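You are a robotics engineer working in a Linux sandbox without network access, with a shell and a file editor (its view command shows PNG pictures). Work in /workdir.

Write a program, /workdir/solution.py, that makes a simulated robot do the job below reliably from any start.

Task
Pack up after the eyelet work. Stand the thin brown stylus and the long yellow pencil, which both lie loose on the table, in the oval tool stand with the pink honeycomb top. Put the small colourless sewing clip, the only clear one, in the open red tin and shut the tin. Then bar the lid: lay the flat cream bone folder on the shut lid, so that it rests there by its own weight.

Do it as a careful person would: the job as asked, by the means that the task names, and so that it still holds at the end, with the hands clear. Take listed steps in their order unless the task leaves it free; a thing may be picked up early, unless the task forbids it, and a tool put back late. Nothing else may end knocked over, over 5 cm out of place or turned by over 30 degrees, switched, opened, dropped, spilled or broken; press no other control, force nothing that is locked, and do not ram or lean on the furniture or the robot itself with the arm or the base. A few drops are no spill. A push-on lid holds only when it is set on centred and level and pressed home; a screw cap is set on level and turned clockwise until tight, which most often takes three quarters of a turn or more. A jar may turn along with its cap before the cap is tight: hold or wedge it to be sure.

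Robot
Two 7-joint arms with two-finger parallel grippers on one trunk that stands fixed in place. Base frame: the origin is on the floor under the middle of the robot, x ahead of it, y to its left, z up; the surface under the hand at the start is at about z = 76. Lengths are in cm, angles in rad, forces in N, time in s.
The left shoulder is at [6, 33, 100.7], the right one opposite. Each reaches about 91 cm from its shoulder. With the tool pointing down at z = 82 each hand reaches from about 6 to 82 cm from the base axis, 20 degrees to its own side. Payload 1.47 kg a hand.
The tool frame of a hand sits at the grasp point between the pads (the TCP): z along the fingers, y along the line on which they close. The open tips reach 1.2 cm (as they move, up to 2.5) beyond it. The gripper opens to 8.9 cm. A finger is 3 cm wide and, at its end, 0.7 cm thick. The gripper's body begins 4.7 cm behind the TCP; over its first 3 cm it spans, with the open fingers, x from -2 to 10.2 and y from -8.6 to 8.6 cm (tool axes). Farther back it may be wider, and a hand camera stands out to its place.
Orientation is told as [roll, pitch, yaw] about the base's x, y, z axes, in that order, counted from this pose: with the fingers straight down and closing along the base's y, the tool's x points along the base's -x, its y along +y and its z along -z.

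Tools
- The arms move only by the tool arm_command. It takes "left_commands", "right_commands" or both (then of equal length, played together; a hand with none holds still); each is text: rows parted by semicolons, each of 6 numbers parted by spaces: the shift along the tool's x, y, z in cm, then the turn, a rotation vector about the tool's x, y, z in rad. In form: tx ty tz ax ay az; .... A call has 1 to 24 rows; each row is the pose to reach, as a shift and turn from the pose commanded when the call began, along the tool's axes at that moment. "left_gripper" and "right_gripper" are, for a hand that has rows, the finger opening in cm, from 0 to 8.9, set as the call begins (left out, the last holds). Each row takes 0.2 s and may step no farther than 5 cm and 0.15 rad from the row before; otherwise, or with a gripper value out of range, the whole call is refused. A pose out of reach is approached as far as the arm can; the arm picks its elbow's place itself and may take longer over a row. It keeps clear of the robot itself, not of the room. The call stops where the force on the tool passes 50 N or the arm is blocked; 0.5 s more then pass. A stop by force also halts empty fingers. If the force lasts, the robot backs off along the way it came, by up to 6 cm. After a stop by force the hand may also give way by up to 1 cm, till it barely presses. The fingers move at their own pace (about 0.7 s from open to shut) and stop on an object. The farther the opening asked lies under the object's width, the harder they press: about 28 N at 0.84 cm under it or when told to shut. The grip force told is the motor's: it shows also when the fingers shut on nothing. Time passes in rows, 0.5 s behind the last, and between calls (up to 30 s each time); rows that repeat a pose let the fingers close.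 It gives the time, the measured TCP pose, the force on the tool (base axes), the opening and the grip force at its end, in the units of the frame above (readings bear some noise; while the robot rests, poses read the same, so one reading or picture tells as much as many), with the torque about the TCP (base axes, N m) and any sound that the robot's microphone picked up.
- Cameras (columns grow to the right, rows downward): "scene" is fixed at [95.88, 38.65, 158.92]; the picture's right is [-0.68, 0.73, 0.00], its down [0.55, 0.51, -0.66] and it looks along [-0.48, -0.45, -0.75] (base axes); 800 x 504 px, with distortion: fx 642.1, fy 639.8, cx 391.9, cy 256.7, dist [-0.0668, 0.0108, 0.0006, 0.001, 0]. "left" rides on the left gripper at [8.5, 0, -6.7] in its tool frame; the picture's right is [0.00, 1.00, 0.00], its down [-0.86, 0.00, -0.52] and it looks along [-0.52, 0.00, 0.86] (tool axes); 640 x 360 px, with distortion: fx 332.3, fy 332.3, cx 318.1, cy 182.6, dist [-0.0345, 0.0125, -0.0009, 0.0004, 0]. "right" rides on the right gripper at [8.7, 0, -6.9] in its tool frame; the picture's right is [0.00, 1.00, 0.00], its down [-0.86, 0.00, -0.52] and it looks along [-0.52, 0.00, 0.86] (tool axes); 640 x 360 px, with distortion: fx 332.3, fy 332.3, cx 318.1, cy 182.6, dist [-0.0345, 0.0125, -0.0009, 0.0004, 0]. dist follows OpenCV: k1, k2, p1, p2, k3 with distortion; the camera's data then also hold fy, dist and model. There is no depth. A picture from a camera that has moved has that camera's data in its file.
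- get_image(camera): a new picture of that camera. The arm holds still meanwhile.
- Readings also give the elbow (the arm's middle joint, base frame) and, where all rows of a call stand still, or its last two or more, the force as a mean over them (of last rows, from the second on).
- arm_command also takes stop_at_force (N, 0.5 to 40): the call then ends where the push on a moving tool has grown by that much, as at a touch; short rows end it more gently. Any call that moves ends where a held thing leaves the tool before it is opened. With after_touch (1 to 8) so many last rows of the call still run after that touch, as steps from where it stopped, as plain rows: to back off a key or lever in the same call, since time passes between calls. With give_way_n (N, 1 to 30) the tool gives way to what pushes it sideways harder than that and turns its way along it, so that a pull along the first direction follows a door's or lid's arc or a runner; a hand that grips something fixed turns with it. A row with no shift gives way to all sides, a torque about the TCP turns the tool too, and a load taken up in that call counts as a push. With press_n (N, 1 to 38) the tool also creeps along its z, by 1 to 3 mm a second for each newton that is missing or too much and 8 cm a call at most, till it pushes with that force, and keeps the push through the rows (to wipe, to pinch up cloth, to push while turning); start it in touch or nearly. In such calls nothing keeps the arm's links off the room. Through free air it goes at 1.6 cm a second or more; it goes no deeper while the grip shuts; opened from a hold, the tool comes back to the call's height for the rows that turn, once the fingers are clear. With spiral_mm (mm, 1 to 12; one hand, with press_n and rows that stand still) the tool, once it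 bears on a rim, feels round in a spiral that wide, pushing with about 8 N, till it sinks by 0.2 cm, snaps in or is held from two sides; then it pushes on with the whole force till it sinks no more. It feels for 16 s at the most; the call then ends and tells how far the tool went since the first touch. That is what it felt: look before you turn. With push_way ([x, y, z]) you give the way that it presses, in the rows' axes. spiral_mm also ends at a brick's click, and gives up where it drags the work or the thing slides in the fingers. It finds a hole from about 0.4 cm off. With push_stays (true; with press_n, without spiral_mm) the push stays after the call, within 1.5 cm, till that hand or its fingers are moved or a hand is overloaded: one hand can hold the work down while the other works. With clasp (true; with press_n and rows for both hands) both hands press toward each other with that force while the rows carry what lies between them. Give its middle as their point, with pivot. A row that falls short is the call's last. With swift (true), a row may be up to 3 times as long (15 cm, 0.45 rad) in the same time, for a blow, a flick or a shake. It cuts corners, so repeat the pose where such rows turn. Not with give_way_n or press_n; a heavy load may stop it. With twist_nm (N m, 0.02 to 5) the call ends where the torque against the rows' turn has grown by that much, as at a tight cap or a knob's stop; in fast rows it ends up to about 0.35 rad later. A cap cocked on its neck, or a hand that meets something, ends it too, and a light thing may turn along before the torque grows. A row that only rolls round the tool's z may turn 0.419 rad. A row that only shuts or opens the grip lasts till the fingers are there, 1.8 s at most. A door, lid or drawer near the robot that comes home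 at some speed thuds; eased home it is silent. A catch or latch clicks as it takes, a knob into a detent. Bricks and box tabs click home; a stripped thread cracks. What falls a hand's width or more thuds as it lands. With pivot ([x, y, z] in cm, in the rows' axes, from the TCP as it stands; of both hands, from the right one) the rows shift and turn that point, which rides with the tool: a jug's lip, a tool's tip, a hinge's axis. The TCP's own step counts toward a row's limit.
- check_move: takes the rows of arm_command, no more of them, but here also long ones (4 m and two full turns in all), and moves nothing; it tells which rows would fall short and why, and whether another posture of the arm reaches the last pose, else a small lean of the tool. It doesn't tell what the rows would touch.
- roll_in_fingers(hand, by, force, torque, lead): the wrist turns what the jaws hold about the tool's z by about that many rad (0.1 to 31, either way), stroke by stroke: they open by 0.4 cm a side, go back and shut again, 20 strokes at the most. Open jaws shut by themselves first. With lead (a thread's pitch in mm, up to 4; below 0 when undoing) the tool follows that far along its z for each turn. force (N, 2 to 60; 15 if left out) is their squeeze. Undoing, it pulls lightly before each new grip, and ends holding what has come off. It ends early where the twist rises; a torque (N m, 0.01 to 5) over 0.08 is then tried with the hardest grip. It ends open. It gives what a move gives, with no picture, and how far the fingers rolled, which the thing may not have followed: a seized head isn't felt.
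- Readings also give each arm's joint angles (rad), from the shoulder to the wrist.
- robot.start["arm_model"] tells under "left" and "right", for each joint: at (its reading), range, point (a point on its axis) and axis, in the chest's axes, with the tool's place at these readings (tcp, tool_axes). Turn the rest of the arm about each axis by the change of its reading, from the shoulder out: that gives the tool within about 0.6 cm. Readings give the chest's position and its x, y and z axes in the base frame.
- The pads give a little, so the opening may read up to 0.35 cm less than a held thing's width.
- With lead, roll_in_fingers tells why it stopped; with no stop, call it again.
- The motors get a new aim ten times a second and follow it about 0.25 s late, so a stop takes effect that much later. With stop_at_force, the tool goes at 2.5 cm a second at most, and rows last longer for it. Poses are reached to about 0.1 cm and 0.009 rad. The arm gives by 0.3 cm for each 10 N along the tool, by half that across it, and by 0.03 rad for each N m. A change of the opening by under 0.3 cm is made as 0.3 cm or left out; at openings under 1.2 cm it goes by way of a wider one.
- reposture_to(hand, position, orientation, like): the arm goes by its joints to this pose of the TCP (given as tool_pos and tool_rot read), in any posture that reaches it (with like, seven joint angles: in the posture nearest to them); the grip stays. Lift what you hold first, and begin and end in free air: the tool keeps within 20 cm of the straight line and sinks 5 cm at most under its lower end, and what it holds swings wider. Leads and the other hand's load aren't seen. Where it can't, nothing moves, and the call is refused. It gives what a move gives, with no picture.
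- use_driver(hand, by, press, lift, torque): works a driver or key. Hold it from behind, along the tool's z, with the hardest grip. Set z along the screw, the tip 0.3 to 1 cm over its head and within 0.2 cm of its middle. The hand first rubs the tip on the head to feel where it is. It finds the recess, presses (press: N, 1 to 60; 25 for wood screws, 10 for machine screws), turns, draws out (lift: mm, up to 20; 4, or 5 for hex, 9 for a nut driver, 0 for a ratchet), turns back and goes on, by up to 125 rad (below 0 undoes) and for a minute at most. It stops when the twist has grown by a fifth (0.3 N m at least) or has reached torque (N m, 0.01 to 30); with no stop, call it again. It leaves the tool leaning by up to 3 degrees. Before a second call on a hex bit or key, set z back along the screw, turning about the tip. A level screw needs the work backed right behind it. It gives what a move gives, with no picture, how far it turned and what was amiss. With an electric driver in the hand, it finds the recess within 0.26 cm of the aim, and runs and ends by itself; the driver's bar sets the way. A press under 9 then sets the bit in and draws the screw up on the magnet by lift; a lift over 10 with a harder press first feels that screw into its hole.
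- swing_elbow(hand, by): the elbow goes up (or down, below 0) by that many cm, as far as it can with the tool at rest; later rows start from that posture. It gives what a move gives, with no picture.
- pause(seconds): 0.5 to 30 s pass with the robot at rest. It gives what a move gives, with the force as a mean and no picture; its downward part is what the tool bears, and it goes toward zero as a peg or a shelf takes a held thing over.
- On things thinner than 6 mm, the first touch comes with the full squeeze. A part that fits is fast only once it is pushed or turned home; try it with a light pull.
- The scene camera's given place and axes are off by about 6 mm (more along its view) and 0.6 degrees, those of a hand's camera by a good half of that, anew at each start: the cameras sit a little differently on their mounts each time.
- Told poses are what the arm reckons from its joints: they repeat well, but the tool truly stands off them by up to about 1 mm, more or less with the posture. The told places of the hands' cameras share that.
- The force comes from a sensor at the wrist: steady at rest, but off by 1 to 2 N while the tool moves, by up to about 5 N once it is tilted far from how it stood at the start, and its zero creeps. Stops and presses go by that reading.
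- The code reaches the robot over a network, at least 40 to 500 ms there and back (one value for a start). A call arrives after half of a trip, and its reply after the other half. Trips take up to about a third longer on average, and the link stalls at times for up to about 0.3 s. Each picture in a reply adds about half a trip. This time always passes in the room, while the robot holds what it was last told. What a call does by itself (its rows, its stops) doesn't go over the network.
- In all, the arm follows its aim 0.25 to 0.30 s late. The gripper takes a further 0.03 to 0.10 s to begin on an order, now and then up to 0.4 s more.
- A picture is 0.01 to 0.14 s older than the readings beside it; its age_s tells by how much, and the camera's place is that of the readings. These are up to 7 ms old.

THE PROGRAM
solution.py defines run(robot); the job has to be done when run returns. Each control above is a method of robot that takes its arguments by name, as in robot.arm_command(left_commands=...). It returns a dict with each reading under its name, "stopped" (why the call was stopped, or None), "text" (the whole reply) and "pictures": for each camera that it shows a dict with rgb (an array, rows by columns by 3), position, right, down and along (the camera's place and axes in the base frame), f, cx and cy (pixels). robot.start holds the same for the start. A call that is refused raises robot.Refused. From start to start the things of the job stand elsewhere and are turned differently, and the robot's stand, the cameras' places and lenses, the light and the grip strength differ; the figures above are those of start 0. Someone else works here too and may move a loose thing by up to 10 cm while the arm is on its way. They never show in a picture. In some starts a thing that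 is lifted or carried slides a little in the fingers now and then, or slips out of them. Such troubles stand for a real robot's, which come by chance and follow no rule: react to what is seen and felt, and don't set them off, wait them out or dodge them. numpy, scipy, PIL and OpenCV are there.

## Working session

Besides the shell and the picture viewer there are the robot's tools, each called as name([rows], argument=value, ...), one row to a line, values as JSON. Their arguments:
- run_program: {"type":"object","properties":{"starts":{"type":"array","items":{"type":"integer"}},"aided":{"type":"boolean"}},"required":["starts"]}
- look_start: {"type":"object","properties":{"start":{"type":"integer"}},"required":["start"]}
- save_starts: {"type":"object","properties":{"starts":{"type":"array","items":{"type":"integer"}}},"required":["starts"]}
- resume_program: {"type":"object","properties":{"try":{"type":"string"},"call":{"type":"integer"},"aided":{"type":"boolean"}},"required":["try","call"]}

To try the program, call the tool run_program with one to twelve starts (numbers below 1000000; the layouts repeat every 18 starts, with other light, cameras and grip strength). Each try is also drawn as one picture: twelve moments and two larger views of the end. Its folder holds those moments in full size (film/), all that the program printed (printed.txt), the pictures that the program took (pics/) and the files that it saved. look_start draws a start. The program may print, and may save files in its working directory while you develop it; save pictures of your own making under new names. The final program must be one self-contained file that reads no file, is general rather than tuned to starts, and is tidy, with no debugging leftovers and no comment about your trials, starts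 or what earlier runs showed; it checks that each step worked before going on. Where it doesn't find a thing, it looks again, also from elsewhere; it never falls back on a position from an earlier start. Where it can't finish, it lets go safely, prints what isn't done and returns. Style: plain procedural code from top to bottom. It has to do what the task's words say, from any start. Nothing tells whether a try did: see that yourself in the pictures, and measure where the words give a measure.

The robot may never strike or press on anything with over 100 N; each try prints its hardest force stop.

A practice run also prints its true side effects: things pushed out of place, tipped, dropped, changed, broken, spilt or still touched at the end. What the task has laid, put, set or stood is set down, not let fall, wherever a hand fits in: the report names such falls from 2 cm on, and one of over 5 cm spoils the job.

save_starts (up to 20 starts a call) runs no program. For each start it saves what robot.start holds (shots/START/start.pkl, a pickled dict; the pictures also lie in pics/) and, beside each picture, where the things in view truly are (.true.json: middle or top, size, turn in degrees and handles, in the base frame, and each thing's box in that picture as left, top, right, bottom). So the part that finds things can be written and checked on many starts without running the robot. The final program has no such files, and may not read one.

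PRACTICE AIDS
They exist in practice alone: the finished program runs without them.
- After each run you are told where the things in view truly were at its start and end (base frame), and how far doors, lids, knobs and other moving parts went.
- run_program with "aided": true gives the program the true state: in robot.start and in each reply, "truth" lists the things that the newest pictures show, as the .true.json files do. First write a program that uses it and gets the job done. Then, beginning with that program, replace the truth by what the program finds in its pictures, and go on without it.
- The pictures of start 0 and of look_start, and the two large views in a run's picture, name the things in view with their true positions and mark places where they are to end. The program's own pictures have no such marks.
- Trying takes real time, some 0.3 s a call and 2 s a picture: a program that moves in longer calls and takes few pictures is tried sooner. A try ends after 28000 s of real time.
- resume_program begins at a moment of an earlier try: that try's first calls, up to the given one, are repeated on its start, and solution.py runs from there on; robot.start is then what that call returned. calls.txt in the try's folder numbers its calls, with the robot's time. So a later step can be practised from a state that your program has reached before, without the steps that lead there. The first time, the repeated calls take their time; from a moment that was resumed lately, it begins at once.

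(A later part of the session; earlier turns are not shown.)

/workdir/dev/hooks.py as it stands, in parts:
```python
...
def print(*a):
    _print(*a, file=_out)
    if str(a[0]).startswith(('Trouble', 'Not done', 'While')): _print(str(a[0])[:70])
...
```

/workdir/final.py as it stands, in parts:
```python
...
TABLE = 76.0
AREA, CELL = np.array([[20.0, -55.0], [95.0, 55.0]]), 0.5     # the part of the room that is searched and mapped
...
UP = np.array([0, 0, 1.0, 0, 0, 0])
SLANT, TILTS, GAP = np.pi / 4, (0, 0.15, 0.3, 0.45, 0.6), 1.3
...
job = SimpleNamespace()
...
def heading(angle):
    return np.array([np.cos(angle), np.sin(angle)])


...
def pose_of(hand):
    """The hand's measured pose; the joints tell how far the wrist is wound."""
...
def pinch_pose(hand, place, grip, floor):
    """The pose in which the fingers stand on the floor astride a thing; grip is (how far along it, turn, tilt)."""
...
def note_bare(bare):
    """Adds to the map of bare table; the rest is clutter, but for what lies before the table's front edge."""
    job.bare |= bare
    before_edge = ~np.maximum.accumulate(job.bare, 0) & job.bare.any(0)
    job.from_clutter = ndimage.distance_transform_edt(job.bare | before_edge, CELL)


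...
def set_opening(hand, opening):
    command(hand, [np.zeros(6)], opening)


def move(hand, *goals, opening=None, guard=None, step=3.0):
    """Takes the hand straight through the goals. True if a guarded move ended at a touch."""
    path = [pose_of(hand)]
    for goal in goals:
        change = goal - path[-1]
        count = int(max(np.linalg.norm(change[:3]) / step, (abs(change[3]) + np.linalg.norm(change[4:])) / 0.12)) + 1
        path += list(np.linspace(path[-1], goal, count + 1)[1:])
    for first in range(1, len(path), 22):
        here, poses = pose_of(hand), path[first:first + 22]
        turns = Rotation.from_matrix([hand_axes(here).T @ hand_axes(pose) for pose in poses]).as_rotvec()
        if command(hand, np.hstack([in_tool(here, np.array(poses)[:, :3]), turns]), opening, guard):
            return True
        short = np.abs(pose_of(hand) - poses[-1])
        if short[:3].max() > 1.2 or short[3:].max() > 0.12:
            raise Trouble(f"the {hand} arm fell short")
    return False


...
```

```bash
cd /workdir && cat > dev/x8.py <<'E'

import pickle, sys, time
np.set_printoptions(precision=2, suppress=True, linewidth=200)
LAST = {}
EV = []
def state(r):
    s = {}
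    for t in r.get('truth') or []:
        if t['centre'][0] > FOLDER[0] - 9 and t['centre'][1] < FOLDER[1] + 12 and 'yaw' in t:
            s[(t['name'], tuple(t['size']))] = np.r_[t['centre'], t['yaw'], t['tilt']]
    return s
def report(tag, r):
    o = []
    for key, v in state(r).items():
        d = v - LAST.setdefault(key, v)
        d[3] = (d[3] + 90) % 180 - 90
        if key[0][:4] != 'bone' and (np.abs(d[:3]).max() > 0.15 or np.abs(d[3:]).max() > 2.5):
            o.append('%s%s' % (key[0][:6], np.round(d, 1).tolist())); LAST[key] = v
        if key[0][:4] == 'bone': LAST[key] = v
    if 'thud' in r.get('text', ''): o.append('THUD')
    if o: EV.append('<%s: %s>' % (tag, ' '.join(o)))
_command = command
def command(hand, rows, opening=None, guard=None):
    try: return _command(hand, rows, opening, guard)
    finally: report('%d/%s' % (len(rows), opening), job.now)
def setup(robot):
    job.robot, job.now = robot, dict(robot.start)
    job.places, job.standing, job.set_down = {'folder': FOLDER}, {}, {}
    job.load, job.busy, job.lid_home, job.attempt = None, 'right', False, 0
    job.bare = np.ones(np.round((AREA[1] - AREA[0]) / CELL).astype(int), bool); note_bare(job.bare)
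    report('start', robot.start)
def folder_now():
    v = [v for k, v in LAST.items() if k[0][:4] == 'bone'][0]
    return np.r_[v[:2], np.radians(v[3]) % (2 * np.pi)]
def cycles(n, along, tilt, lift, steps, seed=0, gap=GAP, up=0):
    rng = np.random.default_rng(seed); t0 = time.time()
    for k in range(n):
        f = folder_now(); off = rng.uniform(-0.2, 0.2)
        f[:2] += off * heading(f[2] + np.pi / 2)
        pose = pinch_pose('right', f, (along, np.pi, tilt), TABLE + 0.2)
        move('right', pose + UP * 1.0, opening=1.85 + gap)
        move('right', pose - UP * 0.7, guard=2, step=0.25)
        z = pose_of('right')[2] - pose[2]
        if lift: move('right', pose_of('right') + UP * lift)
        z2 = pose_of('right')[2] - pose[2]
        fs = []
        try:
            for w in steps:
                set_opening('right', w); fs.append(job.now['right_wrist_force'][2])
            w = job.now['right_width']
            if up:
                here = pose_of('right')
                move('right', here + UP * up, step=0.5); w = (w, [v for kk, v in LAST.items() if kk[0][:4] == 'bone'][0][[2, 4]].tolist())
                move('right', here - UP * 0.3, step=0.25, guard=2)
        except Trouble as e: w = str(e)[-60:]
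        set_opening('right', 1.85 + gap)
        print(k, 'off %.2f z %.2f %.2f' % (off, z, z2), fs, w, ' '.join(EV))
        bad = 'THUD' in ' '.join(EV); EV.clear()
        if bad: break
        move('right', pose_of('right') + UP * 1.0)
    print('real', round(time.time() - t0))
E
cat > dev/x8b.py <<'E'
FOLDER = np.array([78.6, -26.1, 3.24])
def run(robot):
    setup(robot)
    move('right', pose_of('right') + UP * 1.0)
    cycles(10, 3.3, 0.15, 0.15, (0,))
E
cat final.py dev/x8.py dev/x8b.py > solution.py
```

```text
(no output)
```

resume_program(try="022_start105", call=151, aided=true)

```text
start 105: the program ran to its end; ended at 402 s after 61 calls; force stops 0; side effects: scrap manila was pushed out of place; tag manila was pushed out of place; picture: runs/025_start105/film.png
truly, at the start (base frame, cm): pencil middle [42.5, -31.8, 76.4], turned -90.0 degrees; tool stand middle [60.0, -18.0, 77.7], turned -90.0 degrees; embossing stylus middle [41.0, -10.9, 76.3], turned -90.0 degrees; sewing clip middle [56.0, 12.0, 76.3], turned -90.0 degrees; eyelet tin middle [55.0, 0.0, 76.5], turned -90.0 degrees; tin lid middle [55.0, 5.4, 80.4], turned to 115.0 degrees (shut 0.0, open 115.0); bone folder middle [78.6, -26.1, 76.5], turned -174.0 degrees; clip jaw middle [56.0, 11.8, 76.6], turned to -0.0 degrees (shut 0.0, open 32.0); eyelet middle [53.8, 0.0, 76.3], turned -53.0 degrees; eyelet middle [55.0, 2.2, 76.3], turned -53.0 degrees; eyelet middle [55.9, 1.1, 76.3], turned -53.0 degrees; eyelet middle [55.7, -1.1, 76.3], turned -53.0 degrees; eyelet middle [55.3, -2.2, 76.3], turned -53.0 degrees
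truly, at the end (base frame, cm): pencil middle [60.0, -20.9, 83.9], turned 158.0 degrees; tool stand middle [60.0, -18.0, 77.7], turned -90.0 degrees; embossing stylus middle [60.1, -15.4, 82.9], turned -177.0 degrees; eyelet tin middle [55.0, 0.0, 76.5], turned -90.0 degrees; tin lid middle [55.0, 0.0, 77.2], turned to 1.1 degrees (shut 0.0, open 115.0); bone folder middle [79.3, -26.6, 76.6], turned -173.0 degrees; pear card middle [76.8, -31.5, 77.5], turned 19.0 degrees; offcut card middle [82.7, -20.8, 76.4], turned 172.0 degrees; offcut card middle [83.4, -21.5, 76.4], turned 170.0 degrees; punch pliers middle [85.3, -34.8, 77.6], turned 24.0 degrees; offcut card middle [77.5, -37.3, 76.0], turned 19.0 degrees; offcut card middle [86.7, -23.4, 77.0], turned -113.0 degrees; paper dot middle [84.3, -19.5, 76.5], turned -73.0 degrees; luggage tag middle [89.0, -32.1, 76.6], turned -177.0 degrees; luggage tag middle [86.4, -37.1, 76.5], turned 179.0 degrees; luggage tag middle [89.3, -33.2, 76.6], turned 157.0 degrees
truly, parts that move: tin lid turns from 0 (shut) to 115 (open) degrees: 115 at the start, 1.1 to 115 on the way, 1.1 at the end; clip jaw turns from 0 (shut) to 32 (open) degrees: -0 at the start, -0 to -0 on the way, -0 at the end; pliers handle turns from 0 (shut) to 8 (open) degrees: -0 at the start, -0 to -0 on the way, -0 at the end
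0 off 0.05 z -0.10 -0.02 [0.0] 1.85 
1 off -0.09 z -0.12 -0.02 [0.2] 1.85 
2 off -0.18 z -0.11 -0.02 [4.6] 0.0 <1/0: offcut[0.0, 0.0, 0.4, 0.0, 2.0] offcut[0.0, 0.0, 0.4, 0.0, 2.0] offcut[0.0, 0.0, 0.3, 0.0, 4.0]> <1/3.1500000000000004: offcut[0.0, -0.1, -0.4, 0.0, -2.0] offcut[0.0, 0.0, -0.4, 0.0, -2.0] offcut[0.0, 0.0, -0.3, 0.0, -4.0]>
3 off -0.19 z -0.12 -0.02 [-0.2] 1.85 
4 off 0.13 z -0.12 -0.01 [0.3] 1.85 <1/3.1500000000000004: pear c[-0.1, 0.2, -0.1, -1.0, -1.0]>
5 off 0.17 z -0.14 -0.01 [6.9] 0.53 <1/3.1500000000000004: pear c[-0.2, -0.5, 0.1, -7.0, 2.0]>
6 off 0.04 z 0.09 0.29 [2.3] 0.0 <1/3.1500000000000004: pear c[0.0, 0.2, 0.0, 2.0, -1.0]>
7 off 0.09 z -0.12 -0.02 [0.4] 1.85 
8 off 0.02 z -0.12 -0.02 [-0.3] 1.85 
9 off 0.17 z -0.04 0.08 [4.1] 0.0 <1/0: pear c[-0.4, 0.3, -0.2, 1.0, -3.0] offcut[-2.8, 1.0, 0.3, 17.0, 9.0] offcut[-2.6, 1.0, 0.3, 17.0, 9.0] offcut[-0.4, -0.2, 0.0, 0.0, 0.0] punch [-0.9, -0.2, 0.1, 2.0, 0.0] offcut[-1.3, 0.4, 0.9, -2.0, 32.0] luggag[1.5, 0.4, 0.1, 6.0, -2.0] luggag[0.7, 0.0, 0.2, 0.0, 1.0] luggag[-0.3, -0.1, 0.2, -1.0, 0.0]> <1/3.1500000000000004: offcut[-2.0, 0.5, -0.3, 0.0, -6.0] offcut[-1.8, 0.1, -0.3, 0.0, -6.0] punch [-0.2, 0.1, 0.0, 0.0, 0.0] offcut[-1.3, 1.7, -0.4, 59.0, -3.0] luggag[0.0, 0.1, 0.2, -1.0, 1.0] luggag[-0.2, 0.1, -0.1, -1.0, 0.0]>
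real 200
```

```bash
cd /workdir && python - <<'E'
s=open('dev/x8.py').read()
s=s.replace("def cycles(n, along, tilt, lift, steps, seed=0, gap=GAP, up=0):\n    rng = np.random.default_rng(seed); t0 = time.time()\n    for k in range(n):\n        f = folder_now(); off = rng.uniform(-0.2, 0.2)",
"def cycles(offs, along, tilt, lift, steps, gap=GAP, up=0):\n    t0 = time.time(); print('tilt', tilt, 'along', along, 'lift', lift, steps)\n    for k, off in enumerate(offs):\n        f = folder_now()")
s=s.replace("w = job.now['right_width']\n","w = job.now['right_width']; fs.append([v for kk, v in LAST.items() if kk[0][:4] == 'bone'][0][[2, 4]].tolist())\n")
s=s.replace("if bad: break","if bad: raise SystemExit")
s=s.replace("raise SystemExit","return False").replace("    print('real', round(time.time() - t0))","    print('real', round(time.time() - t0)); return True")
open('dev/x8.py','w').write(s)
E
cat > dev/x8b.py <<'E'
FOLDER = np.array([78.6, -26.1, 3.24])
OFFS = [0, 0.1, -0.1, 0.2, -0.2, 0.2, -0.2, 0.3, -0.3]
def run(robot):
    setup(robot)
    move('right', pose_of('right') + UP * 1.0)
    cycles(OFFS, 4.5, 0, 0, (0,)) and cycles(OFFS, 4.0, 0.3, 0, (0,))
E
cat final.py dev/x8.py dev/x8b.py > solution.py
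```

```text
(no output)
```

resume_program(try="022_start105", call=151, aided=true)

```text
start 105: the program ran to its end; ended at 439 s after 91 calls; force stops 0; side effects: glue stick was pushed out of place; picture: runs/026_start105/film.png
truly, at the start (base frame, cm): pencil middle [42.5, -31.8, 76.4], turned -90.0 degrees; tool stand middle [60.0, -18.0, 77.7], turned -90.0 degrees; embossing stylus middle [41.0, -10.9, 76.3], turned -90.0 degrees; sewing clip middle [56.0, 12.0, 76.3], turned -90.0 degrees; eyelet tin middle [55.0, 0.0, 76.5], turned -90.0 degrees; tin lid middle [55.0, 5.4, 80.4], turned to 115.0 degrees (shut 0.0, open 115.0); bone folder middle [78.6, -26.1, 76.5], turned -174.0 degrees; clip jaw middle [56.0, 11.8, 76.6], turned to -0.0 degrees (shut 0.0, open 32.0); eyelet middle [53.8, 0.0, 76.3], turned -53.0 degrees; eyelet middle [55.0, 2.2, 76.3], turned -53.0 degrees; eyelet middle [55.9, 1.1, 76.3], turned -53.0 degrees; eyelet middle [55.7, -1.1, 76.3], turned -53.0 degrees; eyelet middle [55.3, -2.2, 76.3], turned -53.0 degrees
truly, at the end (base frame, cm): pencil middle [60.0, -20.9, 83.9], turned 158.0 degrees; tool stand middle [60.0, -18.0, 77.7], turned -90.0 degrees; embossing stylus middle [60.1, -15.4, 82.9], turned -177.0 degrees; eyelet tin middle [55.0, 0.0, 76.5], turned -90.0 degrees; tin lid middle [55.0, 0.0, 77.2], turned to 1.1 degrees (shut 0.0, open 115.0); bone folder middle [78.6, -26.7, 76.5], turned 176.0 degrees; pear card middle [76.4, -32.0, 77.4], turned 27.0 degrees; offcut card middle [77.8, -37.1, 76.0], turned 19.0 degrees; punch pliers middle [85.7, -34.3, 77.5], turned 26.0 degrees; offcut card middle [86.6, -24.9, 76.5], turned 156.0 degrees; offcut card middle [87.0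, -25.0, 76.5], turned 157.0 degrees; offcut card middle [88.8, -28.1, 76.5], turned -160.0 degrees; luggage tag middle [88.4, -32.9, 76.4], turned 163.0 degrees; luggage tag middle [86.9, -36.7, 76.4], turned -175.0 degrees; pliers handle middle [86.3, -38.7, 77.5], turned to -0.0 degrees (shut 0.0, open 8.0); glue bottle middle [80.1, -8.7, 78.3], turned 145.0 degrees
truly, parts that move: tin lid turns from 0 (shut) to 115 (open) degrees: 115 at the start, 1.1 to 115 on the way, 1.1 at the end; clip jaw turns from 0 (shut) to 32 (open) degrees: -0 at the start, -0 to -0 on the way, -0 at the end; pliers handle turns from 0 (shut) to 8 (open) degrees: -0 at the start, -0 to -0 on the way, -0 at the end
tilt 0 along 4.5 lift 0 (0,)
0 off 0.00 z -0.09 -0.09 [0.9, [76.5, 0.0]] 1.85 
1 off 0.10 z -0.10 -0.10 [1.0, [76.5, 0.0]] 1.85 
2 off -0.10 z -0.11 -0.11 [0.9, [76.5, 1.0]] 1.85 
3 off 0.20 z -0.04 -0.04 [-0.1, [76.5, 1.0]] 1.85 
4 off -0.20 z -0.11 -0.11 [0.8, [76.5, 0.0]] 1.85 
5 off 0.20 z -0.06 -0.06 [0.4, [76.5, 0.0]] 1.85 
6 off -0.20 z -0.11 -0.11 [1.2, [76.5, 1.0]] 1.85 
7 off 0.30 z 0.00 0.00 [8.3, [76.8, 42.0]] 0.55 <1/0: pear c[-0.1, -0.2, 0.0, -3.0, 1.0]>
8 off -0.30 z -0.10 -0.10 [1.7, [76.5, 1.0]] 1.85 <1/0: pear c[-0.4, 0.5, -0.2, 4.0, -4.0] punch [-0.6, 0.5, 0.0, 4.0, 0.0] offcut[-0.5, -1.5, 0.1, 7.0, 3.0] offcut[-0.3, -1.3, 0.1, 9.0, 3.0] offcut[0.0, -1.5, 0.1, 16.0, 3.0] luggag[-0.2, 0.5, 0.0, 4.0, 0.0] luggag[0.1, 0.5, 0.1, 5.0, -1.0]>
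real 225
tilt 0.3 along 4.0 lift 0 (0,)
0 off 0.00 z -0.10 -0.10 [0.9, [76.6, 1.0]] 1.85 <1/None: pear c[0.0, -0.2, 0.0, 0.0, 1.0]> <3/3.1500000000000004: offcut[0.0, -0.2, 0.0, 0.0, -1.0]> <1/0: offcut[0.0, -0.2, 0.0, -1.0, -1.0] offcut[0.0, -0.1, 0.0, -3.0, 0.0]>
1 off 0.10 z -0.12 -0.12 [0.3, [76.5, 1.0]] 1.85 <1/None: offcut[-0.1, -0.2, 0.0, 0.0, 0.0]> <1/3.1500000000000004: offcut[-0.1, -0.2, 0.0, 1.0, 0.0]> <8/None: pear c[-0.1, -0.2, 0.1, 1.0, 0.0]> <1/0: offcut[-0.1, -0.2, 0.0, 0.0, 0.0]> <1/3.1500000000000004: offcut[-0.1, -0.2, 0.0, 0.0, 0.0]>
2 off -0.10 z -0.11 -0.11 [0.8, [76.5, 1.0]] 1.85 <1/3.1500000000000004: offcut[-0.2, -0.2, 0.0, 0.0, 0.0]> <1/3.1500000000000004: offcut[-0.2, -0.1, 0.0, 0.0, 1.0]>
3 off 0.20 z -0.12 -0.12 [0.2, [76.5, 1.0]] 1.85 <1/None: pear c[0.0, -0.2, 0.0, 1.0, 1.0] offcut[-0.1, -0.2, 0.0, 0.0, 0.0]> <8/None: offcut[-0.1, -0.2, 0.0, 0.0, 0.0]> <1/3.1500000000000004: offcut[-0.1, -0.2, 0.0, 1.0, -1.0]>
4 off -0.20 z -0.10 -0.10 [1.0, [76.5, 1.0]] 1.85 <1/None: offcut[-0.2, -0.1, 0.0, 0.0, 0.0]>
5 off 0.20 z -0.12 -0.12 [1.9, [76.5, 2.0]] 1.85 <1/0: pear c[-0.2, -0.1, 0.0, 0.0, 0.0] offcut[-0.1, -0.2, 0.0, -1.0, 0.0]> <1/3.1500000000000004: offcut[-0.2, -0.1, 0.0, -1.0, 0.0]>
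6 off -0.20 z -0.11 -0.11 [0.9, [76.5, 1.0]] 1.85 <1/3.1500000000000004: offcut[0.0, -0.2, 0.0, -3.0, 0.0]>
7 off 0.30 z -0.10 -0.10 [0.3, [76.6, 2.0]] 1.85 <1/0: pear c[-0.2, 0.1, 0.0, 0.0, 0.0] offcut[-0.1, -0.1, 0.0, -3.0, 0.0] offcut[-0.1, -0.2, 0.0, -1.0, 1.0]>
8 off -0.30 z -0.11 -0.11 [0.9, [76.5, 1.0]] 1.85 
real 559
```

```bash
cd /workdir && cat > dev/x8b.py <<'E'
FOLDER = np.array([78.6, -26.1, 3.24])
OFFS = [0, 0.1, -0.1, 0.2, -0.2, 0.15, -0.15, 0.3, -0.3]
def run(robot):
    setup(robot)
    move('right', pose_of('right') + UP * 1.0)
    cycles(OFFS, 3.7, 0.3, 0, (0,)) and cycles(OFFS, 3.7, 0.15, 0, (0,))
E
cat final.py dev/x8.py dev/x8b.py > solution.py
```

```text
(no output)
```

resume_program(try="022_start105", call=151, aided=true)

```text
start 105: the program ran to its end; ended at 439 s after 91 calls; force stops 0; side effects: card pear was pushed out of place; picture: runs/027_start105/film.png
truly, at the start (base frame, cm): pencil middle [42.5, -31.8, 76.4], turned -90.0 degrees; tool stand middle [60.0, -18.0, 77.7], turned -90.0 degrees; embossing stylus middle [41.0, -10.9, 76.3], turned -90.0 degrees; sewing clip middle [56.0, 12.0, 76.3], turned -90.0 degrees; eyelet tin middle [55.0, 0.0, 76.5], turned -90.0 degrees; tin lid middle [55.0, 5.4, 80.4], turned to 115.0 degrees (shut 0.0, open 115.0); bone folder middle [78.6, -26.1, 76.5], turned -174.0 degrees; clip jaw middle [56.0, 11.8, 76.6], turned to -0.0 degrees (shut 0.0, open 32.0); eyelet middle [53.8, 0.0, 76.3], turned -53.0 degrees; eyelet middle [55.0, 2.2, 76.3], turned -53.0 degrees; eyelet middle [55.9, 1.1, 76.3], turned -53.0 degrees; eyelet middle [55.7, -1.1, 76.3], turned -53.0 degrees; eyelet middle [55.3, -2.2, 76.3], turned -53.0 degrees
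truly, at the end (base frame, cm): pencil middle [60.0, -20.9, 83.9], turned 158.0 degrees; tool stand middle [60.0, -18.0, 77.7], turned -90.0 degrees; embossing stylus middle [60.1, -15.4, 82.9], turned -177.0 degrees; eyelet tin middle [55.0, 0.0, 76.5], turned -90.0 degrees; tin lid middle [55.0, 0.0, 77.2], turned to 1.1 degrees (shut 0.0, open 115.0); bone folder middle [79.7, -25.6, 76.6], turned -172.0 degrees; pear card middle [77.3, -30.9, 76.4], turned 20.0 degrees; offcut card middle [87.4, -22.1, 76.9], turned 151.0 degrees; offcut card middle [87.7, -22.2, 76.9], turned 147.0 degrees; punch pliers middle [86.3, -34.9, 77.6], turned 22.0 degrees; offcut card middle [89.2, -25.6, 76.9], turned -172.0 degrees; luggage tag middle [87.6, -32.8, 76.4], turned 178.0 degrees; luggage tag middle [88.6, -33.5, 76.5], turned 159.0 degrees; luggage tag middle [89.9, -33.2, 76.5], turned 176.0 degrees; luggage tag middle [86.9, -37.3, 76.4], turned -179.0 degrees; patterned card middle [91.9, -27.2, 76.6], turned -104.0 degrees
truly, parts that move: tin lid turns from 0 (shut) to 115 (open) degrees: 115 at the start, 1.1 to 115 on the way, 1.1 at the end; clip jaw turns from 0 (shut) to 32 (open) degrees: -0 at the start, -0 to -0 on the way, -0 at the end
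tilt 0.3 along 3.7 lift 0 (0,)
0 off 0.00 z -0.10 -0.10 [0.5, [76.5, 0.0]] 1.85 
1 off 0.10 z -0.10 -0.10 [0.7, [76.5, 0.0]] 1.85 
2 off -0.10 z -0.11 -0.11 [0.8, [76.5, 1.0]] 1.85 <1/3.1500000000000004: pear c[-0.1, 0.2, -0.1, -1.0, -1.0]>
3 off 0.20 z -0.11 -0.11 [0.1, [76.5, 0.0]] 1.85 
4 off -0.20 z -0.11 -0.11 [0.1, [76.5, 0.0]] 1.85 
5 off 0.15 z -0.06 -0.06 [0.3, [76.5, 1.0]] 1.85 
6 off -0.15 z -0.11 -0.11 [0.7, [76.5, 1.0]] 1.85 
7 off 0.30 z -0.04 -0.04 [0.4, [76.5, 0.0]] 1.85 
8 off -0.30 z -0.07 -0.07 [0.7, [76.5, 1.0]] 1.85 
real 144
tilt 0.15 along 3.7 lift 0 (0,)
0 off 0.00 z -0.11 -0.11 [0.9, [76.5, 1.0]] 1.85 
1 off 0.10 z -0.09 -0.09 [0.0, [76.5, 0.0]] 1.85 
2 off -0.10 z -0.12 -0.12 [1.1, [76.5, 1.0]] 1.85 
3 off 0.20 z 0.02 0.02 [7.8, [76.8, 39.0]] 0.48 
4 off -0.20 z -0.08 -0.08 [0.6, [76.5, 1.0]] 1.85 
5 off 0.15 z -0.01 -0.01 [-0.1, [76.5, 0.0]] 1.85 
6 off -0.15 z -0.07 -0.07 [0.6, [76.5, 0.0]] 1.85 
7 off 0.30 z 0.08 0.08 [8.0, [76.8, 38.0]] 0.53 <1/0: pear c[0.1, 0.5, -0.2, 2.0, -3.0] punch [0.0, -0.1, 0.3, -1.0, 2.0] offcut[-0.1, -0.1, 0.1, 0.0, 4.0] offcut[-0.1, -0.1, 0.1, 0.0, 4.0] offcut[-0.1, 0.0, 0.2, 0.0, 4.0] luggag[0.0, -0.1, 0.4, 0.0, 2.0] luggag[0.0, -0.1, 0.3, 0.0, 1.0] luggag[0.0, -0.1, 0.6, 0.0, 0.0]> <1/3.1500000000000004: punch [0.0, 0.0, -0.2, 0.0, -2.0] offcut[-0.2, 0.1, 0.1, -2.0, -2.0] offcut[-0.1, 0.3, 0.1, -4.0, -1.0] offcut[-0.3, 0.1, 0.0, -1.0, 0.0] luggag[0.0, 0.0, -0.3, 0.0, -2.0] luggag[0.0, 0.0, -0.2, 0.0, -1.0] luggag[0.1, 0.0, -0.4, 0.0, 1.0]>
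8 off -0.30 z -0.10 -0.10 [7.8, [77.1, 52.0]] 0.72 <7/None: offcut[0.0, 0.0, 0.3, 0.0, 0.0] offcut[0.0, -0.1, 0.3, 0.0, 0.0] offcut[0.0, -0.1, 0.2, 0.0, 0.0]> <1/0: pear c[-0.2, 0.2, -0.8, -4.0, -13.0] offcut[0.0, 0.2, 0.1, -2.0, 0.0] punch [0.0, -0.1, 0.2, 1.0, 1.0] luggag[0.0, 0.0, 0.2, 0.0, 1.0]> <1/3.1500000000000004: pear c[0.0, 0.0, -0.1, 0.0, -3.0] punch [0.0, 0.0, -0.2, 0.0, -1.0] luggag[0.0, 0.0, -0.2, 0.0, 0.0]>
real 157
```

```bash
cd /workdir && cat > dev/x8b.py <<'E'
FOLDER = np.array([78.6, -26.1, 3.24])
OFFS = [0, 0.1, -0.1, 0.2, -0.2, 0.15, -0.15, 0.3, -0.3]
def run(robot):
    setup(robot)
    move('right', pose_of('right') + UP * 1.0)
    cycles(OFFS, 3.8, 0.45, 0, (0,), gap=1.0) and cycles(OFFS, 3.7, 0.3, 0, (0,), gap=1.0, up=1.5)
E
cat final.py dev/x8.py dev/x8b.py > solution.py
```

```text
(no output)
```

resume_program(try="022_start105", call=151, aided=true)

```text
start 105: the program ran to its end; ended at 470 s after 109 calls; force stops 0; side effects: card pear was pushed out of place; picture: runs/028_start105/film.png
truly, at the start (base frame, cm): pencil middle [42.5, -31.8, 76.4], turned -90.0 degrees; tool stand middle [60.0, -18.0, 77.7], turned -90.0 degrees; embossing stylus middle [41.0, -10.9, 76.3], turned -90.0 degrees; sewing clip middle [56.0, 12.0, 76.3], turned -90.0 degrees; eyelet tin middle [55.0, 0.0, 76.5], turned -90.0 degrees; tin lid middle [55.0, 5.4, 80.4], turned to 115.0 degrees (shut 0.0, open 115.0); bone folder middle [78.6, -26.1, 76.5], turned -174.0 degrees; clip jaw middle [56.0, 11.8, 76.6], turned to -0.0 degrees (shut 0.0, open 32.0); eyelet middle [53.8, 0.0, 76.3], turned -53.0 degrees; eyelet middle [55.0, 2.2, 76.3], turned -53.0 degrees; eyelet middle [55.9, 1.1, 76.3], turned -53.0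 degrees; eyelet middle [55.7, -1.1, 76.3], turned -53.0 degrees; eyelet middle [55.3, -2.2, 76.3], turned -53.0 degrees
truly, at the end (base frame, cm): pencil middle [60.0, -20.9, 83.9], turned 158.0 degrees; tool stand middle [60.0, -18.0, 77.7], turned -90.0 degrees; embossing stylus middle [60.1, -15.4, 82.9], turned -177.0 degrees; eyelet tin middle [55.0, 0.0, 76.5], turned -90.0 degrees; tin lid middle [55.0, 0.0, 77.2], turned to 1.1 degrees (shut 0.0, open 115.0); bone folder middle [79.4, -27.3, 76.6], turned -179.0 degrees; pear card middle [76.8, -29.7, 76.2], turned 13.0 degrees; offcut card middle [77.9, -37.1, 76.0], turned 19.0 degrees; punch pliers middle [85.2, -36.1, 77.7], turned 31.0 degrees; offcut card middle [87.2, -23.8, 76.6], turned 157.0 degrees; offcut card middle [87.4, -24.0, 76.5], turned 156.0 degrees; luggage tag middle [87.5, -33.0, 76.3], turned 176.0 degrees; offcut card middle [89.2, -27.0, 76.6], turned -171.0 degrees; luggage tag middle [86.6, -37.0, 76.7], turned 169.0 degrees; ruler middle [81.7, -42.0, 76.1], turned -33.0 degrees; luggage tag middle [90.7, -33.6, 76.6], turned 160.0 degrees
truly, parts that move: tin lid turns from 0 (shut) to 115 (open) degrees: 115 at the start, 1.1 to 115 on the way, 1.1 at the end; clip jaw turns from 0 (shut) to 32 (open) degrees: -0 at the start, -0 to -0 on the way, -0 at the end; pliers handle turns from 0 (shut) to 8 (open) degrees: -0 at the start, -0 to -0 on the way, -0 at the end
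: offcut[0.0, -0.2, 0.0, 0.0, 0.0] offcut[0.0, -0.2, 0.1, 0.0, 0.0]> <7/None: punch [0.0, -0.2, 0.1, -1.0, 0.0]> <1/0: offcut[0.0, -0.2, 0.0, 0.0, 0.0]> <1/2.85: offcut[0.0, -0.2, -0.1, 1.0, 0.0] offcut[0.0, -0.2, -0.1, 1.0, 0.0]>
5 off 0.15 z -0.02 -0.02 [0.6, [76.6, 2.0]] 1.85 <1/None: punch [0.0, -0.2, 0.0, 0.0, 0.0] luggag[0.0, -0.2, 0.0, -1.0, 0.0]> <1/2.85: offcut[0.0, -0.2, 0.0, 1.0, 0.0] offcut[0.0, -0.2, -0.1, 1.0, 0.0] luggag[0.2, -0.2, -0.1, -3.0, -1.0]> <7/None: punch [0.0, -0.2, 0.0, 0.0, 1.0] offcut[-0.1, -0.2, 0.0, 1.0, 0.0] luggag[-0.1, -0.2, 0.1, -2.0, 2.0]> <1/2.85: offcut[-0.1, -0.2, 0.0, 0.0, 0.0] offcut[0.0, -0.2, 0.0, 1.0, 0.0] offcut[0.0, -0.2, 0.0, 1.0, 0.0]>
6 off -0.15 z -0.05 -0.05 [0.4, [76.6, 1.0]] 1.85 <1/None: punch [0.0, -0.2, 0.0, 0.0, 0.0] luggag[0.0, -0.2, 0.0, -1.0, 0.0]> <1/2.85: offcut[0.0, -0.2, 0.0, 1.0, 0.0] offcut[0.0, -0.2, -0.1, 0.0, 0.0] offcut[0.1, -0.2, 0.0, 1.0, -1.0]> <7/None: offcut[0.0, -0.1, -0.2, 1.0, -1.0]> <1/2.85: luggag[0.1, 0.0, 0.0, -3.0, 0.0]>
7 off 0.30 z -0.02 -0.02 [0.9, [76.6, 1.0]] 1.85 <8/None: pear c[0.2, 0.1, -0.1, 0.0, 0.0] punch [0.1, -0.2, 0.0, 0.0, 0.0]> <1/0: luggag[0.0, 0.0, 0.0, -3.0, -1.0]>
8 off -0.30 z -0.05 -0.05 [1.1, [76.6, 1.0]] 1.85 <1/2.85: luggag[0.2, 0.0, 0.0, -1.0, 0.0]> <1/0: pear c[0.0, 0.2, 0.1, -1.0, 0.0]>
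real 426
tilt 0.3 along 3.7 lift 0 (0,)
0 off 0.00 z -0.05 -0.05 [1.3, [76.6, 2.0]] (1.85, [78.0, 2.0]) 
1 off 0.10 z -0.05 -0.05 [0.9, [76.6, 1.0]] (1.85, [78.0, 1.0]) <1/None: luggag[-0.1, 0.2, 0.0, -2.0, 0.0] luggag[0.0, 0.0, 0.0, -3.0, -1.0]> <4/None: offcut[0.0, -0.2, -0.1, 0.0, 0.0]> <8/None: punch [-0.1, -0.2, 0.0, 1.0, 0.0] offcut[0.0, -0.2, -0.1, 1.0, -1.0]>
2 off -0.10 z -0.05 -0.05 [0.4, [76.6, 1.0]] (1.85, [78.1, 1.0]) <1/0: pear c[0.1, 0.3, -0.1, 0.0, -1.0]>
3 off 0.20 z -0.05 -0.05 [0.8, [76.6, 2.0]] (1.85, [78.0, 2.0]) 
4 off -0.20 z -0.04 -0.04 [0.5, [76.6, 1.0]] (1.85, [78.1, 1.0]) <1/0: pear c[0.0, 0.3, 0.0, -1.0, 0.0]>
5 off 0.15 z -0.05 -0.05 [0.3, [76.6, 1.0]] (1.85, [78.0, 1.0]) <4/None: punch [0.1, -0.2, 0.0, 1.0, -1.0] luggag[-0.1, 0.1, 0.0, -3.0, 0.0] luggag[0.2, 0.0, 0.0, -3.0, 1.0]>
6 off -0.15 z -0.05 -0.05 [0.5, [76.6, 1.0]] (1.85, [78.0, 1.0]) <1/None: offcut[0.0, -0.2, 0.0, 0.0, 0.0]>
7 off 0.30 z -0.03 -0.03 [0.6, [76.6, 1.0]] (1.85, [78.1, 1.0]) <1/0: pear c[0.0, 0.2, 0.0, 0.0, 0.0]>
8 off -0.30 z -0.05 -0.05 [1.2, [76.6, 1.0]] (1.85, [78.0, 1.0]) <1/2.85: punch [0.0, -0.2, -0.1, 0.0, 0.0] luggag[0.0, 0.1, 0.0, -3.0, 0.0]>
real 674
```

```bash
cd /workdir && head -7 runs/028_start105/printed.txt | cut -c1-700
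```

```text
tilt 0.45 along 3.8 lift 0 (0,)
0 off 0.00 z -0.08 -0.08 [0.4, [76.5, 1.0]] 1.85 
1 off 0.10 z -0.08 -0.08 [0.8, [76.5, 1.0]] 1.85 <1/0: pear c[-0.2, 0.4, 0.0, 0.0, 0.0] punch [0.0, -0.1, 0.3, 0.0, 1.0] offcut[0.0, -0.2, 0.1, 0.0, 1.0] offcut[0.0, -0.2, 0.1, 1.0, 1.0] luggag[0.0, -0.1, 0.3, 0.0, 0.0] luggag[0.0, -0.1, 0.3, 0.0, 2.0] luggag[0.0, -0.1, 0.3, 0.0, -1.0]> <1/2.85: offcut[-0.2, 0.0, 0.1, -1.0, 2.0] offcut[-0.1, -0.1, 0.2, 0.0, 3.0]>
2 off -0.10 z -0.01 -0.01 [0.5, [76.6, 2.0]] 1.85 <1/None: offcut[-0.2, 0.0, 0.1, 0.0, 2.0] luggag[0.0, 0.0, 0.2, 0.0, 1.0]> <1/2.85: pear c[-0.4, 0.3, -1.0, -6.0, -17.0]> <7/None: punch [-0.2, -0.1, 0.1, 1.0, 1.0] offcut[-0.2, 0.0, 0.0, -1.0, 1.0]> <1/0: pear c[-0.2, 0.0, 0.0, -2.0, 1.0] offcut[-0.2, 0.1, 0.0, -1.0, 2.0] offcut[-0.2, 0.1, 0.0, -2.0, 2.0] offcut[-0.2, 0.0, 0.2, -1.0, 1.0] luggag[0.1, 0.0, 0.2, -1.0, 1.0] luggag[0.0, -0.1, 0.2, 0.0, 2.0]> <1/2.85: punch [-0.5, 0.1, 0.1, 3.0, 0.0] offcut[0.0, 0.0, -0.2, -1.0, -2.0] luggag[0.2, 0.1, 0.0, -1.0, -1.0]>
3 off 0.20 z -0.05 -0.05 [0.6, [76.7, 2.0]] 1.85 <1/None: pear c[-0.2, 0.0, -0.1, 1.0, -1.0] punch [-0.3, 0.2, 0.0, 2.0, 0.0] offcut[0.0, -0.1, 0.1, 0.0, -3.0] offcut[0.0, -0.1, 0.0, -1.0, -3.0] luggag[0.1, 0.0, 0.2, -1.0, -1.0]> <1/2.85: pear c[-0.1, 0.1, -0.2, 0.0, -4.0] punch [-0.2, 0.1, -0.3, 2.0, -1.0] offcut[0.0, 0.0, 0.2, 0.0, 1.0] offcut[0.0, 0.0, 0.2, 0.0, 1.0] luggag[0.0, 0.1, -0.2, 1.0, -1.0] luggag[-0.1, 0.1, -0.3, 2.0, 2.0]> <1/0: pear c[0.0, 0.2, 0.0, -1.0, 0.0]> <1/2.85: offcut[0.0, -0.2, 0.1, 0.0, 1.0]>
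4 off -0.20 z -0.03 -0.03 [0.3, [76.6, 3.0]] 1.85 <1/2.85: offcut[0.0, -0.2, 0.0, 0.0, 0.0] offcut[0.0, -0.2, 0.1, 0.0, 0.0]> <7/None: punch [0.0, -0.2, 0.1, -1.0, 0.0]> <1/0: offcut[0.0, -0.2, 0.0, 0.0, 0.0]> <1/2.85: offcut[0.0, -0.2, -0.1, 1.0, 0.0] offcut[0.0, -0.2, -0.1, 1.0, 0.0]>
5 off 0.15 z -0.02 -0.02 [0.6, [76.6, 2.0]] 1.85 <1/None: punch [0.0, -0.2, 0.0, 0.0, 0.0] luggag[0.0, -0.2, 0.0, -1.0, 0.0]> <1/2.85: offcut[0.0, -0.2, 0.0, 1.0, 0.0] offcut[0.0, -0.2, -0.1, 1.0, 0.0] luggag[0.2, -0.2, -0.1, -3.0, -1.0]> <7/None: punch [0.0, -0.2, 0.0, 0.0, 1.0] offcut[-0.1, -0.2, 0.0, 1.0, 0.0] luggag[-0.1, -0.2, 0.1, -2.0, 2.0]> <1/2.85: offcut[-0.1, -0.2, 0.0, 0.0, 0.0] offcut[0.0, -0.2, 0.0, 1.0, 0.0] offcut[0.0, -0.2, 0.0, 1.0, 0.0]>
```

```bash
cd /workdir && cat > dev/x8b.py <<'E'
FOLDER = np.array([78.6, -26.1, 3.24])
def fol():
    return [v for kk, v in LAST.items() if kk[0][:4] == 'bone'][0].tolist()
def say(tag):
    print(tag, pose_of('right')[:3], job.now['right_wrist_force'], fol(), ' '.join(EV)[:300]); EV.clear()
def run(robot):
    setup(robot)
    move('right', pose_of('right') + UP * 2.0)
    f = folder_now()
    tilt = 0.45
    pose = pinch_pose('right', f, (3.8, np.pi, tilt), TABLE + 0.8)
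    move('right', pose + UP * 0.6, opening=0)
    set_opening('right', 0)
    say('above')
    move('right', pose - UP * 0.5, guard=1, step=0.08)
    say('touch %.2f' % (pose_of('right')[2] - pose[2]))
    back = np.r_[heading(f[2]), 0, 0, 0, 0]
    here = pose_of('right')
    for k in range(1, 7):
        move('right', here + back * 0.4 * k - UP * 0.05, step=0.2)
        say('drag')
    move('right', pose_of('right') + UP * 1.0)
    say('up')
E
cat final.py dev/x8.py dev/x8b.py > solution.py
```

```text
(no output)
```

resume_program(try="022_start105", call=151, aided=true)

```text
start 105: the program ran to its end; ended at 338 s after 11 calls; force stops 0; side effects: none; picture: runs/029_start105/film.png
truly, at the start (base frame, cm): pencil middle [42.5, -31.8, 76.4], turned -90.0 degrees; tool stand middle [60.0, -18.0, 77.7], turned -90.0 degrees; embossing stylus middle [41.0, -10.9, 76.3], turned -90.0 degrees; sewing clip middle [56.0, 12.0, 76.3], turned -90.0 degrees; eyelet tin middle [55.0, 0.0, 76.5], turned -90.0 degrees; tin lid middle [55.0, 5.4, 80.4], turned to 115.0 degrees (shut 0.0, open 115.0); bone folder middle [78.6, -26.1, 76.5], turned -174.0 degrees; clip jaw middle [56.0, 11.8, 76.6], turned to -0.0 degrees (shut 0.0, open 32.0); eyelet middle [53.8, 0.0, 76.3], turned -53.0 degrees; eyelet middle [55.0, 2.2, 76.3], turned -53.0 degrees; eyelet middle [55.9, 1.1, 76.3], turned -53.0 degrees; eyelet middle [55.7, -1.1, 76.3], turned -53.0 degrees; eyelet middle [55.3, -2.2, 76.3], turned -53.0 degrees
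truly, at the end (base frame, cm): pencil middle [60.0, -20.9, 83.9], turned 158.0 degrees; tool stand middle [60.0, -18.0, 77.7], turned -90.0 degrees; embossing stylus middle [60.1, -15.4, 82.9], turned -177.0 degrees; eyelet tin middle [55.0, 0.0, 76.5], turned -90.0 degrees; tin lid middle [55.0, 0.0, 77.2], turned to 1.1 degrees (shut 0.0, open 115.0); bone folder middle [76.4, -26.4, 76.5], turned -174.0 degrees; pear card middle [77.4, -31.6, 77.5], turned 22.0 degrees; offcut card middle [77.9, -37.1, 76.0], turned 19.0 degrees; punch pliers middle [86.3, -34.7, 77.5], turned 22.0 degrees; offcut card middle [87.7, -22.2, 76.4], turned 154.0 degrees; offcut card middle [87.9, -22.5, 76.4], turned 153.0 degrees; luggage tag middle [87.5, -32.8, 76.3], turned 178.0 degrees; offcut card middle [89.6, -25.6, 76.5], turned -172.0 degrees; luggage tag middle [88.6, -33.4, 76.4], turned 159.0 degrees; luggage tag middle [86.9, -37.2, 76.3], turned -179.0 degrees; ruler middle [81.6, -42.1, 76.2], turned -33.0 degrees
truly, parts that move: tin lid turns from 0 (shut) to 115 (open) degrees: 115 at the start, 1.1 to 115 on the way, 1.1 at the end; clip jaw turns from 0 (shut) to 32 (open) degrees: -0 at the start, -0 to -0 on the way, -0 at the end
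above [ 74.69 -26.49  80.32] [0.1, -0.3, -0.1] [78.6, -26.1, 76.5, -174.0, 0.0] 
touch -0.18 [ 74.66 -26.56  79.54] [0.3, -0.3, 0.0] [78.6, -26.1, 76.5, -174.0, 0.0] 
drag [ 74.33 -26.58  79.52] [0.8, -0.3, 0.8] [78.6, -26.1, 76.5, -174.0, 0.0] 
drag [ 73.76 -26.6   79.54] [0.6, 0.0, 2.7] [78.0, -26.2, 76.5, -174.0, 0.0] 
drag [ 73.44 -26.7   79.53] [0.5, 0.0, 2.7] [77.7, -26.3, 76.5, -174.0, 0.0] <2/None: pear c[0.0, 0.2, -0.1, -1.0, -1.0]>
drag [ 73.16 -26.77  79.53] [1.1, -0.5, 2.9] [77.4, -26.3, 76.5, -174.0, 0.0] 
drag [ 72.66 -26.7   79.52] [1.8, -0.4, 3.8] [76.9, -26.3, 76.5, -174.0, 0.0] 
drag [ 72.34 -26.77  79.5 ] [1.5, 0.2, 3.3] [76.6, -26.3, 76.5, -174.0, 0.0] 
up [ 72.17 -26.87  80.23] [0.0, -0.4, -0.2] [76.4, -26.4, 76.5, -174.0, 0.0]
```

```bash
cd /workdir && grep -n -B3 -E "Trouble|While" runs/022_start100/log.txt | cut -c1-260 | head -70
```

```text
252-   360.7 lay_folder/pinch/move r 4 [ 79.72 -11.6   80.47   0.1    0.44   0.05] w 1.85 F [0.2, 0.2, -0.6]   ([83.6, -11.2, 77.9], -174.0, 0)
253-  MOVED bone folder [83.6, -11.2, 77.9] -174.0 -> [81.4, -11.3, 76.5] -174.0 0
254-   362.8 lay_folder/follow/travel/move r 7 [ 79.67 -11.5   88.64   0.1    0.44   0.05] w 0.0 F [-0.6, 0.4, 0.0] stopped in row  
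255:Trouble: the folder slipped out of the fingers
--
282-   408.0 lay_folder/follow/travel/move r 4 [ 77.65 -11.75  85.92   0.11   0.3    0.03] w 1.85 F [-0.2, -0.3, -0.5]   ([81.3, -11.3, 83.2], -174.0, 2)
283-  MOVED bone folder [81.3, -11.3, 83.2] -174.0 -> [77.2, -5.2, 76.5] -167.0 0
284-   409.8 lay_folder/follow/travel/move r 16 [75.26 -0.82 86.06  0.32  0.27  0.09] w 0.0 F [-0.2, -0.3, -0.1] stopped in row  
285:Trouble: the folder slipped out of the fingers
--
318-   457.7 lay_folder/follow/travel/move r 4 [77.45 -5.17 85.96  0.23  0.29  0.06] w 1.85 F [-0.3, -0.1, -0.3]   ([77.1, -5.2, 83.5], -167.0, 0)
319-  MOVED bone folder [77.1, -5.2, 83.5] -167.0 -> [72.7, 8.1, 76.5] -164.0 179
320-   461.1 lay_folder/follow/travel/move r 14 [73.58  6.79 86.1   0.44  0.26  0.13] w 0.0 F [0.2, 0.5, -0.2] stopped in row  
321:Trouble: the folder slipped out of the fingers
322-   462.9 folder_on_lid/look/travel/move r 4 [73.33  6.63 91.22  0.44  0.27  0.13] w 0.0 F [-0.6, 0.5, -0.3]  ['right hand out of reach, approached as far as the arm can: row 3 (row 3: the arm is stretched; short by 2.6 cm and 0.0 rad)'] 
323:Trouble: the right arm fell short
324-   464.3 lay_folder/find/look/travel/park/travel/move r 3 [73.07  6.6  92.6   0.44  0.27  0.13] w 0.0 F [0.1, 0.1, -0.6]  ['right hand out of reach, approached as far as the arm can: row 1 (row 1: the arm is stretched; short by 0.9 cm and 0.0 rad)'] 
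325:Trouble: the right arm fell short
326-   465.6 folder_on_lid/look/travel/move r 2 [72.87  6.54 93.65  0.44  0.27  0.13] w 0.0 F [-0.2, 0.3, 0.0]  ['right hand out of reach, approached as far as the arm can: row 1 (row 1: the arm is stretched; short by 1.1 cm and 0.0 rad)'] 
327:Trouble: the right arm fell short
328-   467.0 lay_folder/find/look/travel/park/travel/move r 2 [72.65  6.44 94.73  0.44  0.27  0.13] w 0.0 F [-0.4, 0.1, -0.4]  ['right hand out of reach, approached as far as the arm can: row 1 (row 1: the arm is stretched; short by 1.3 cm and 0.0 rad)'] 
329:Trouble: the right arm fell short
```

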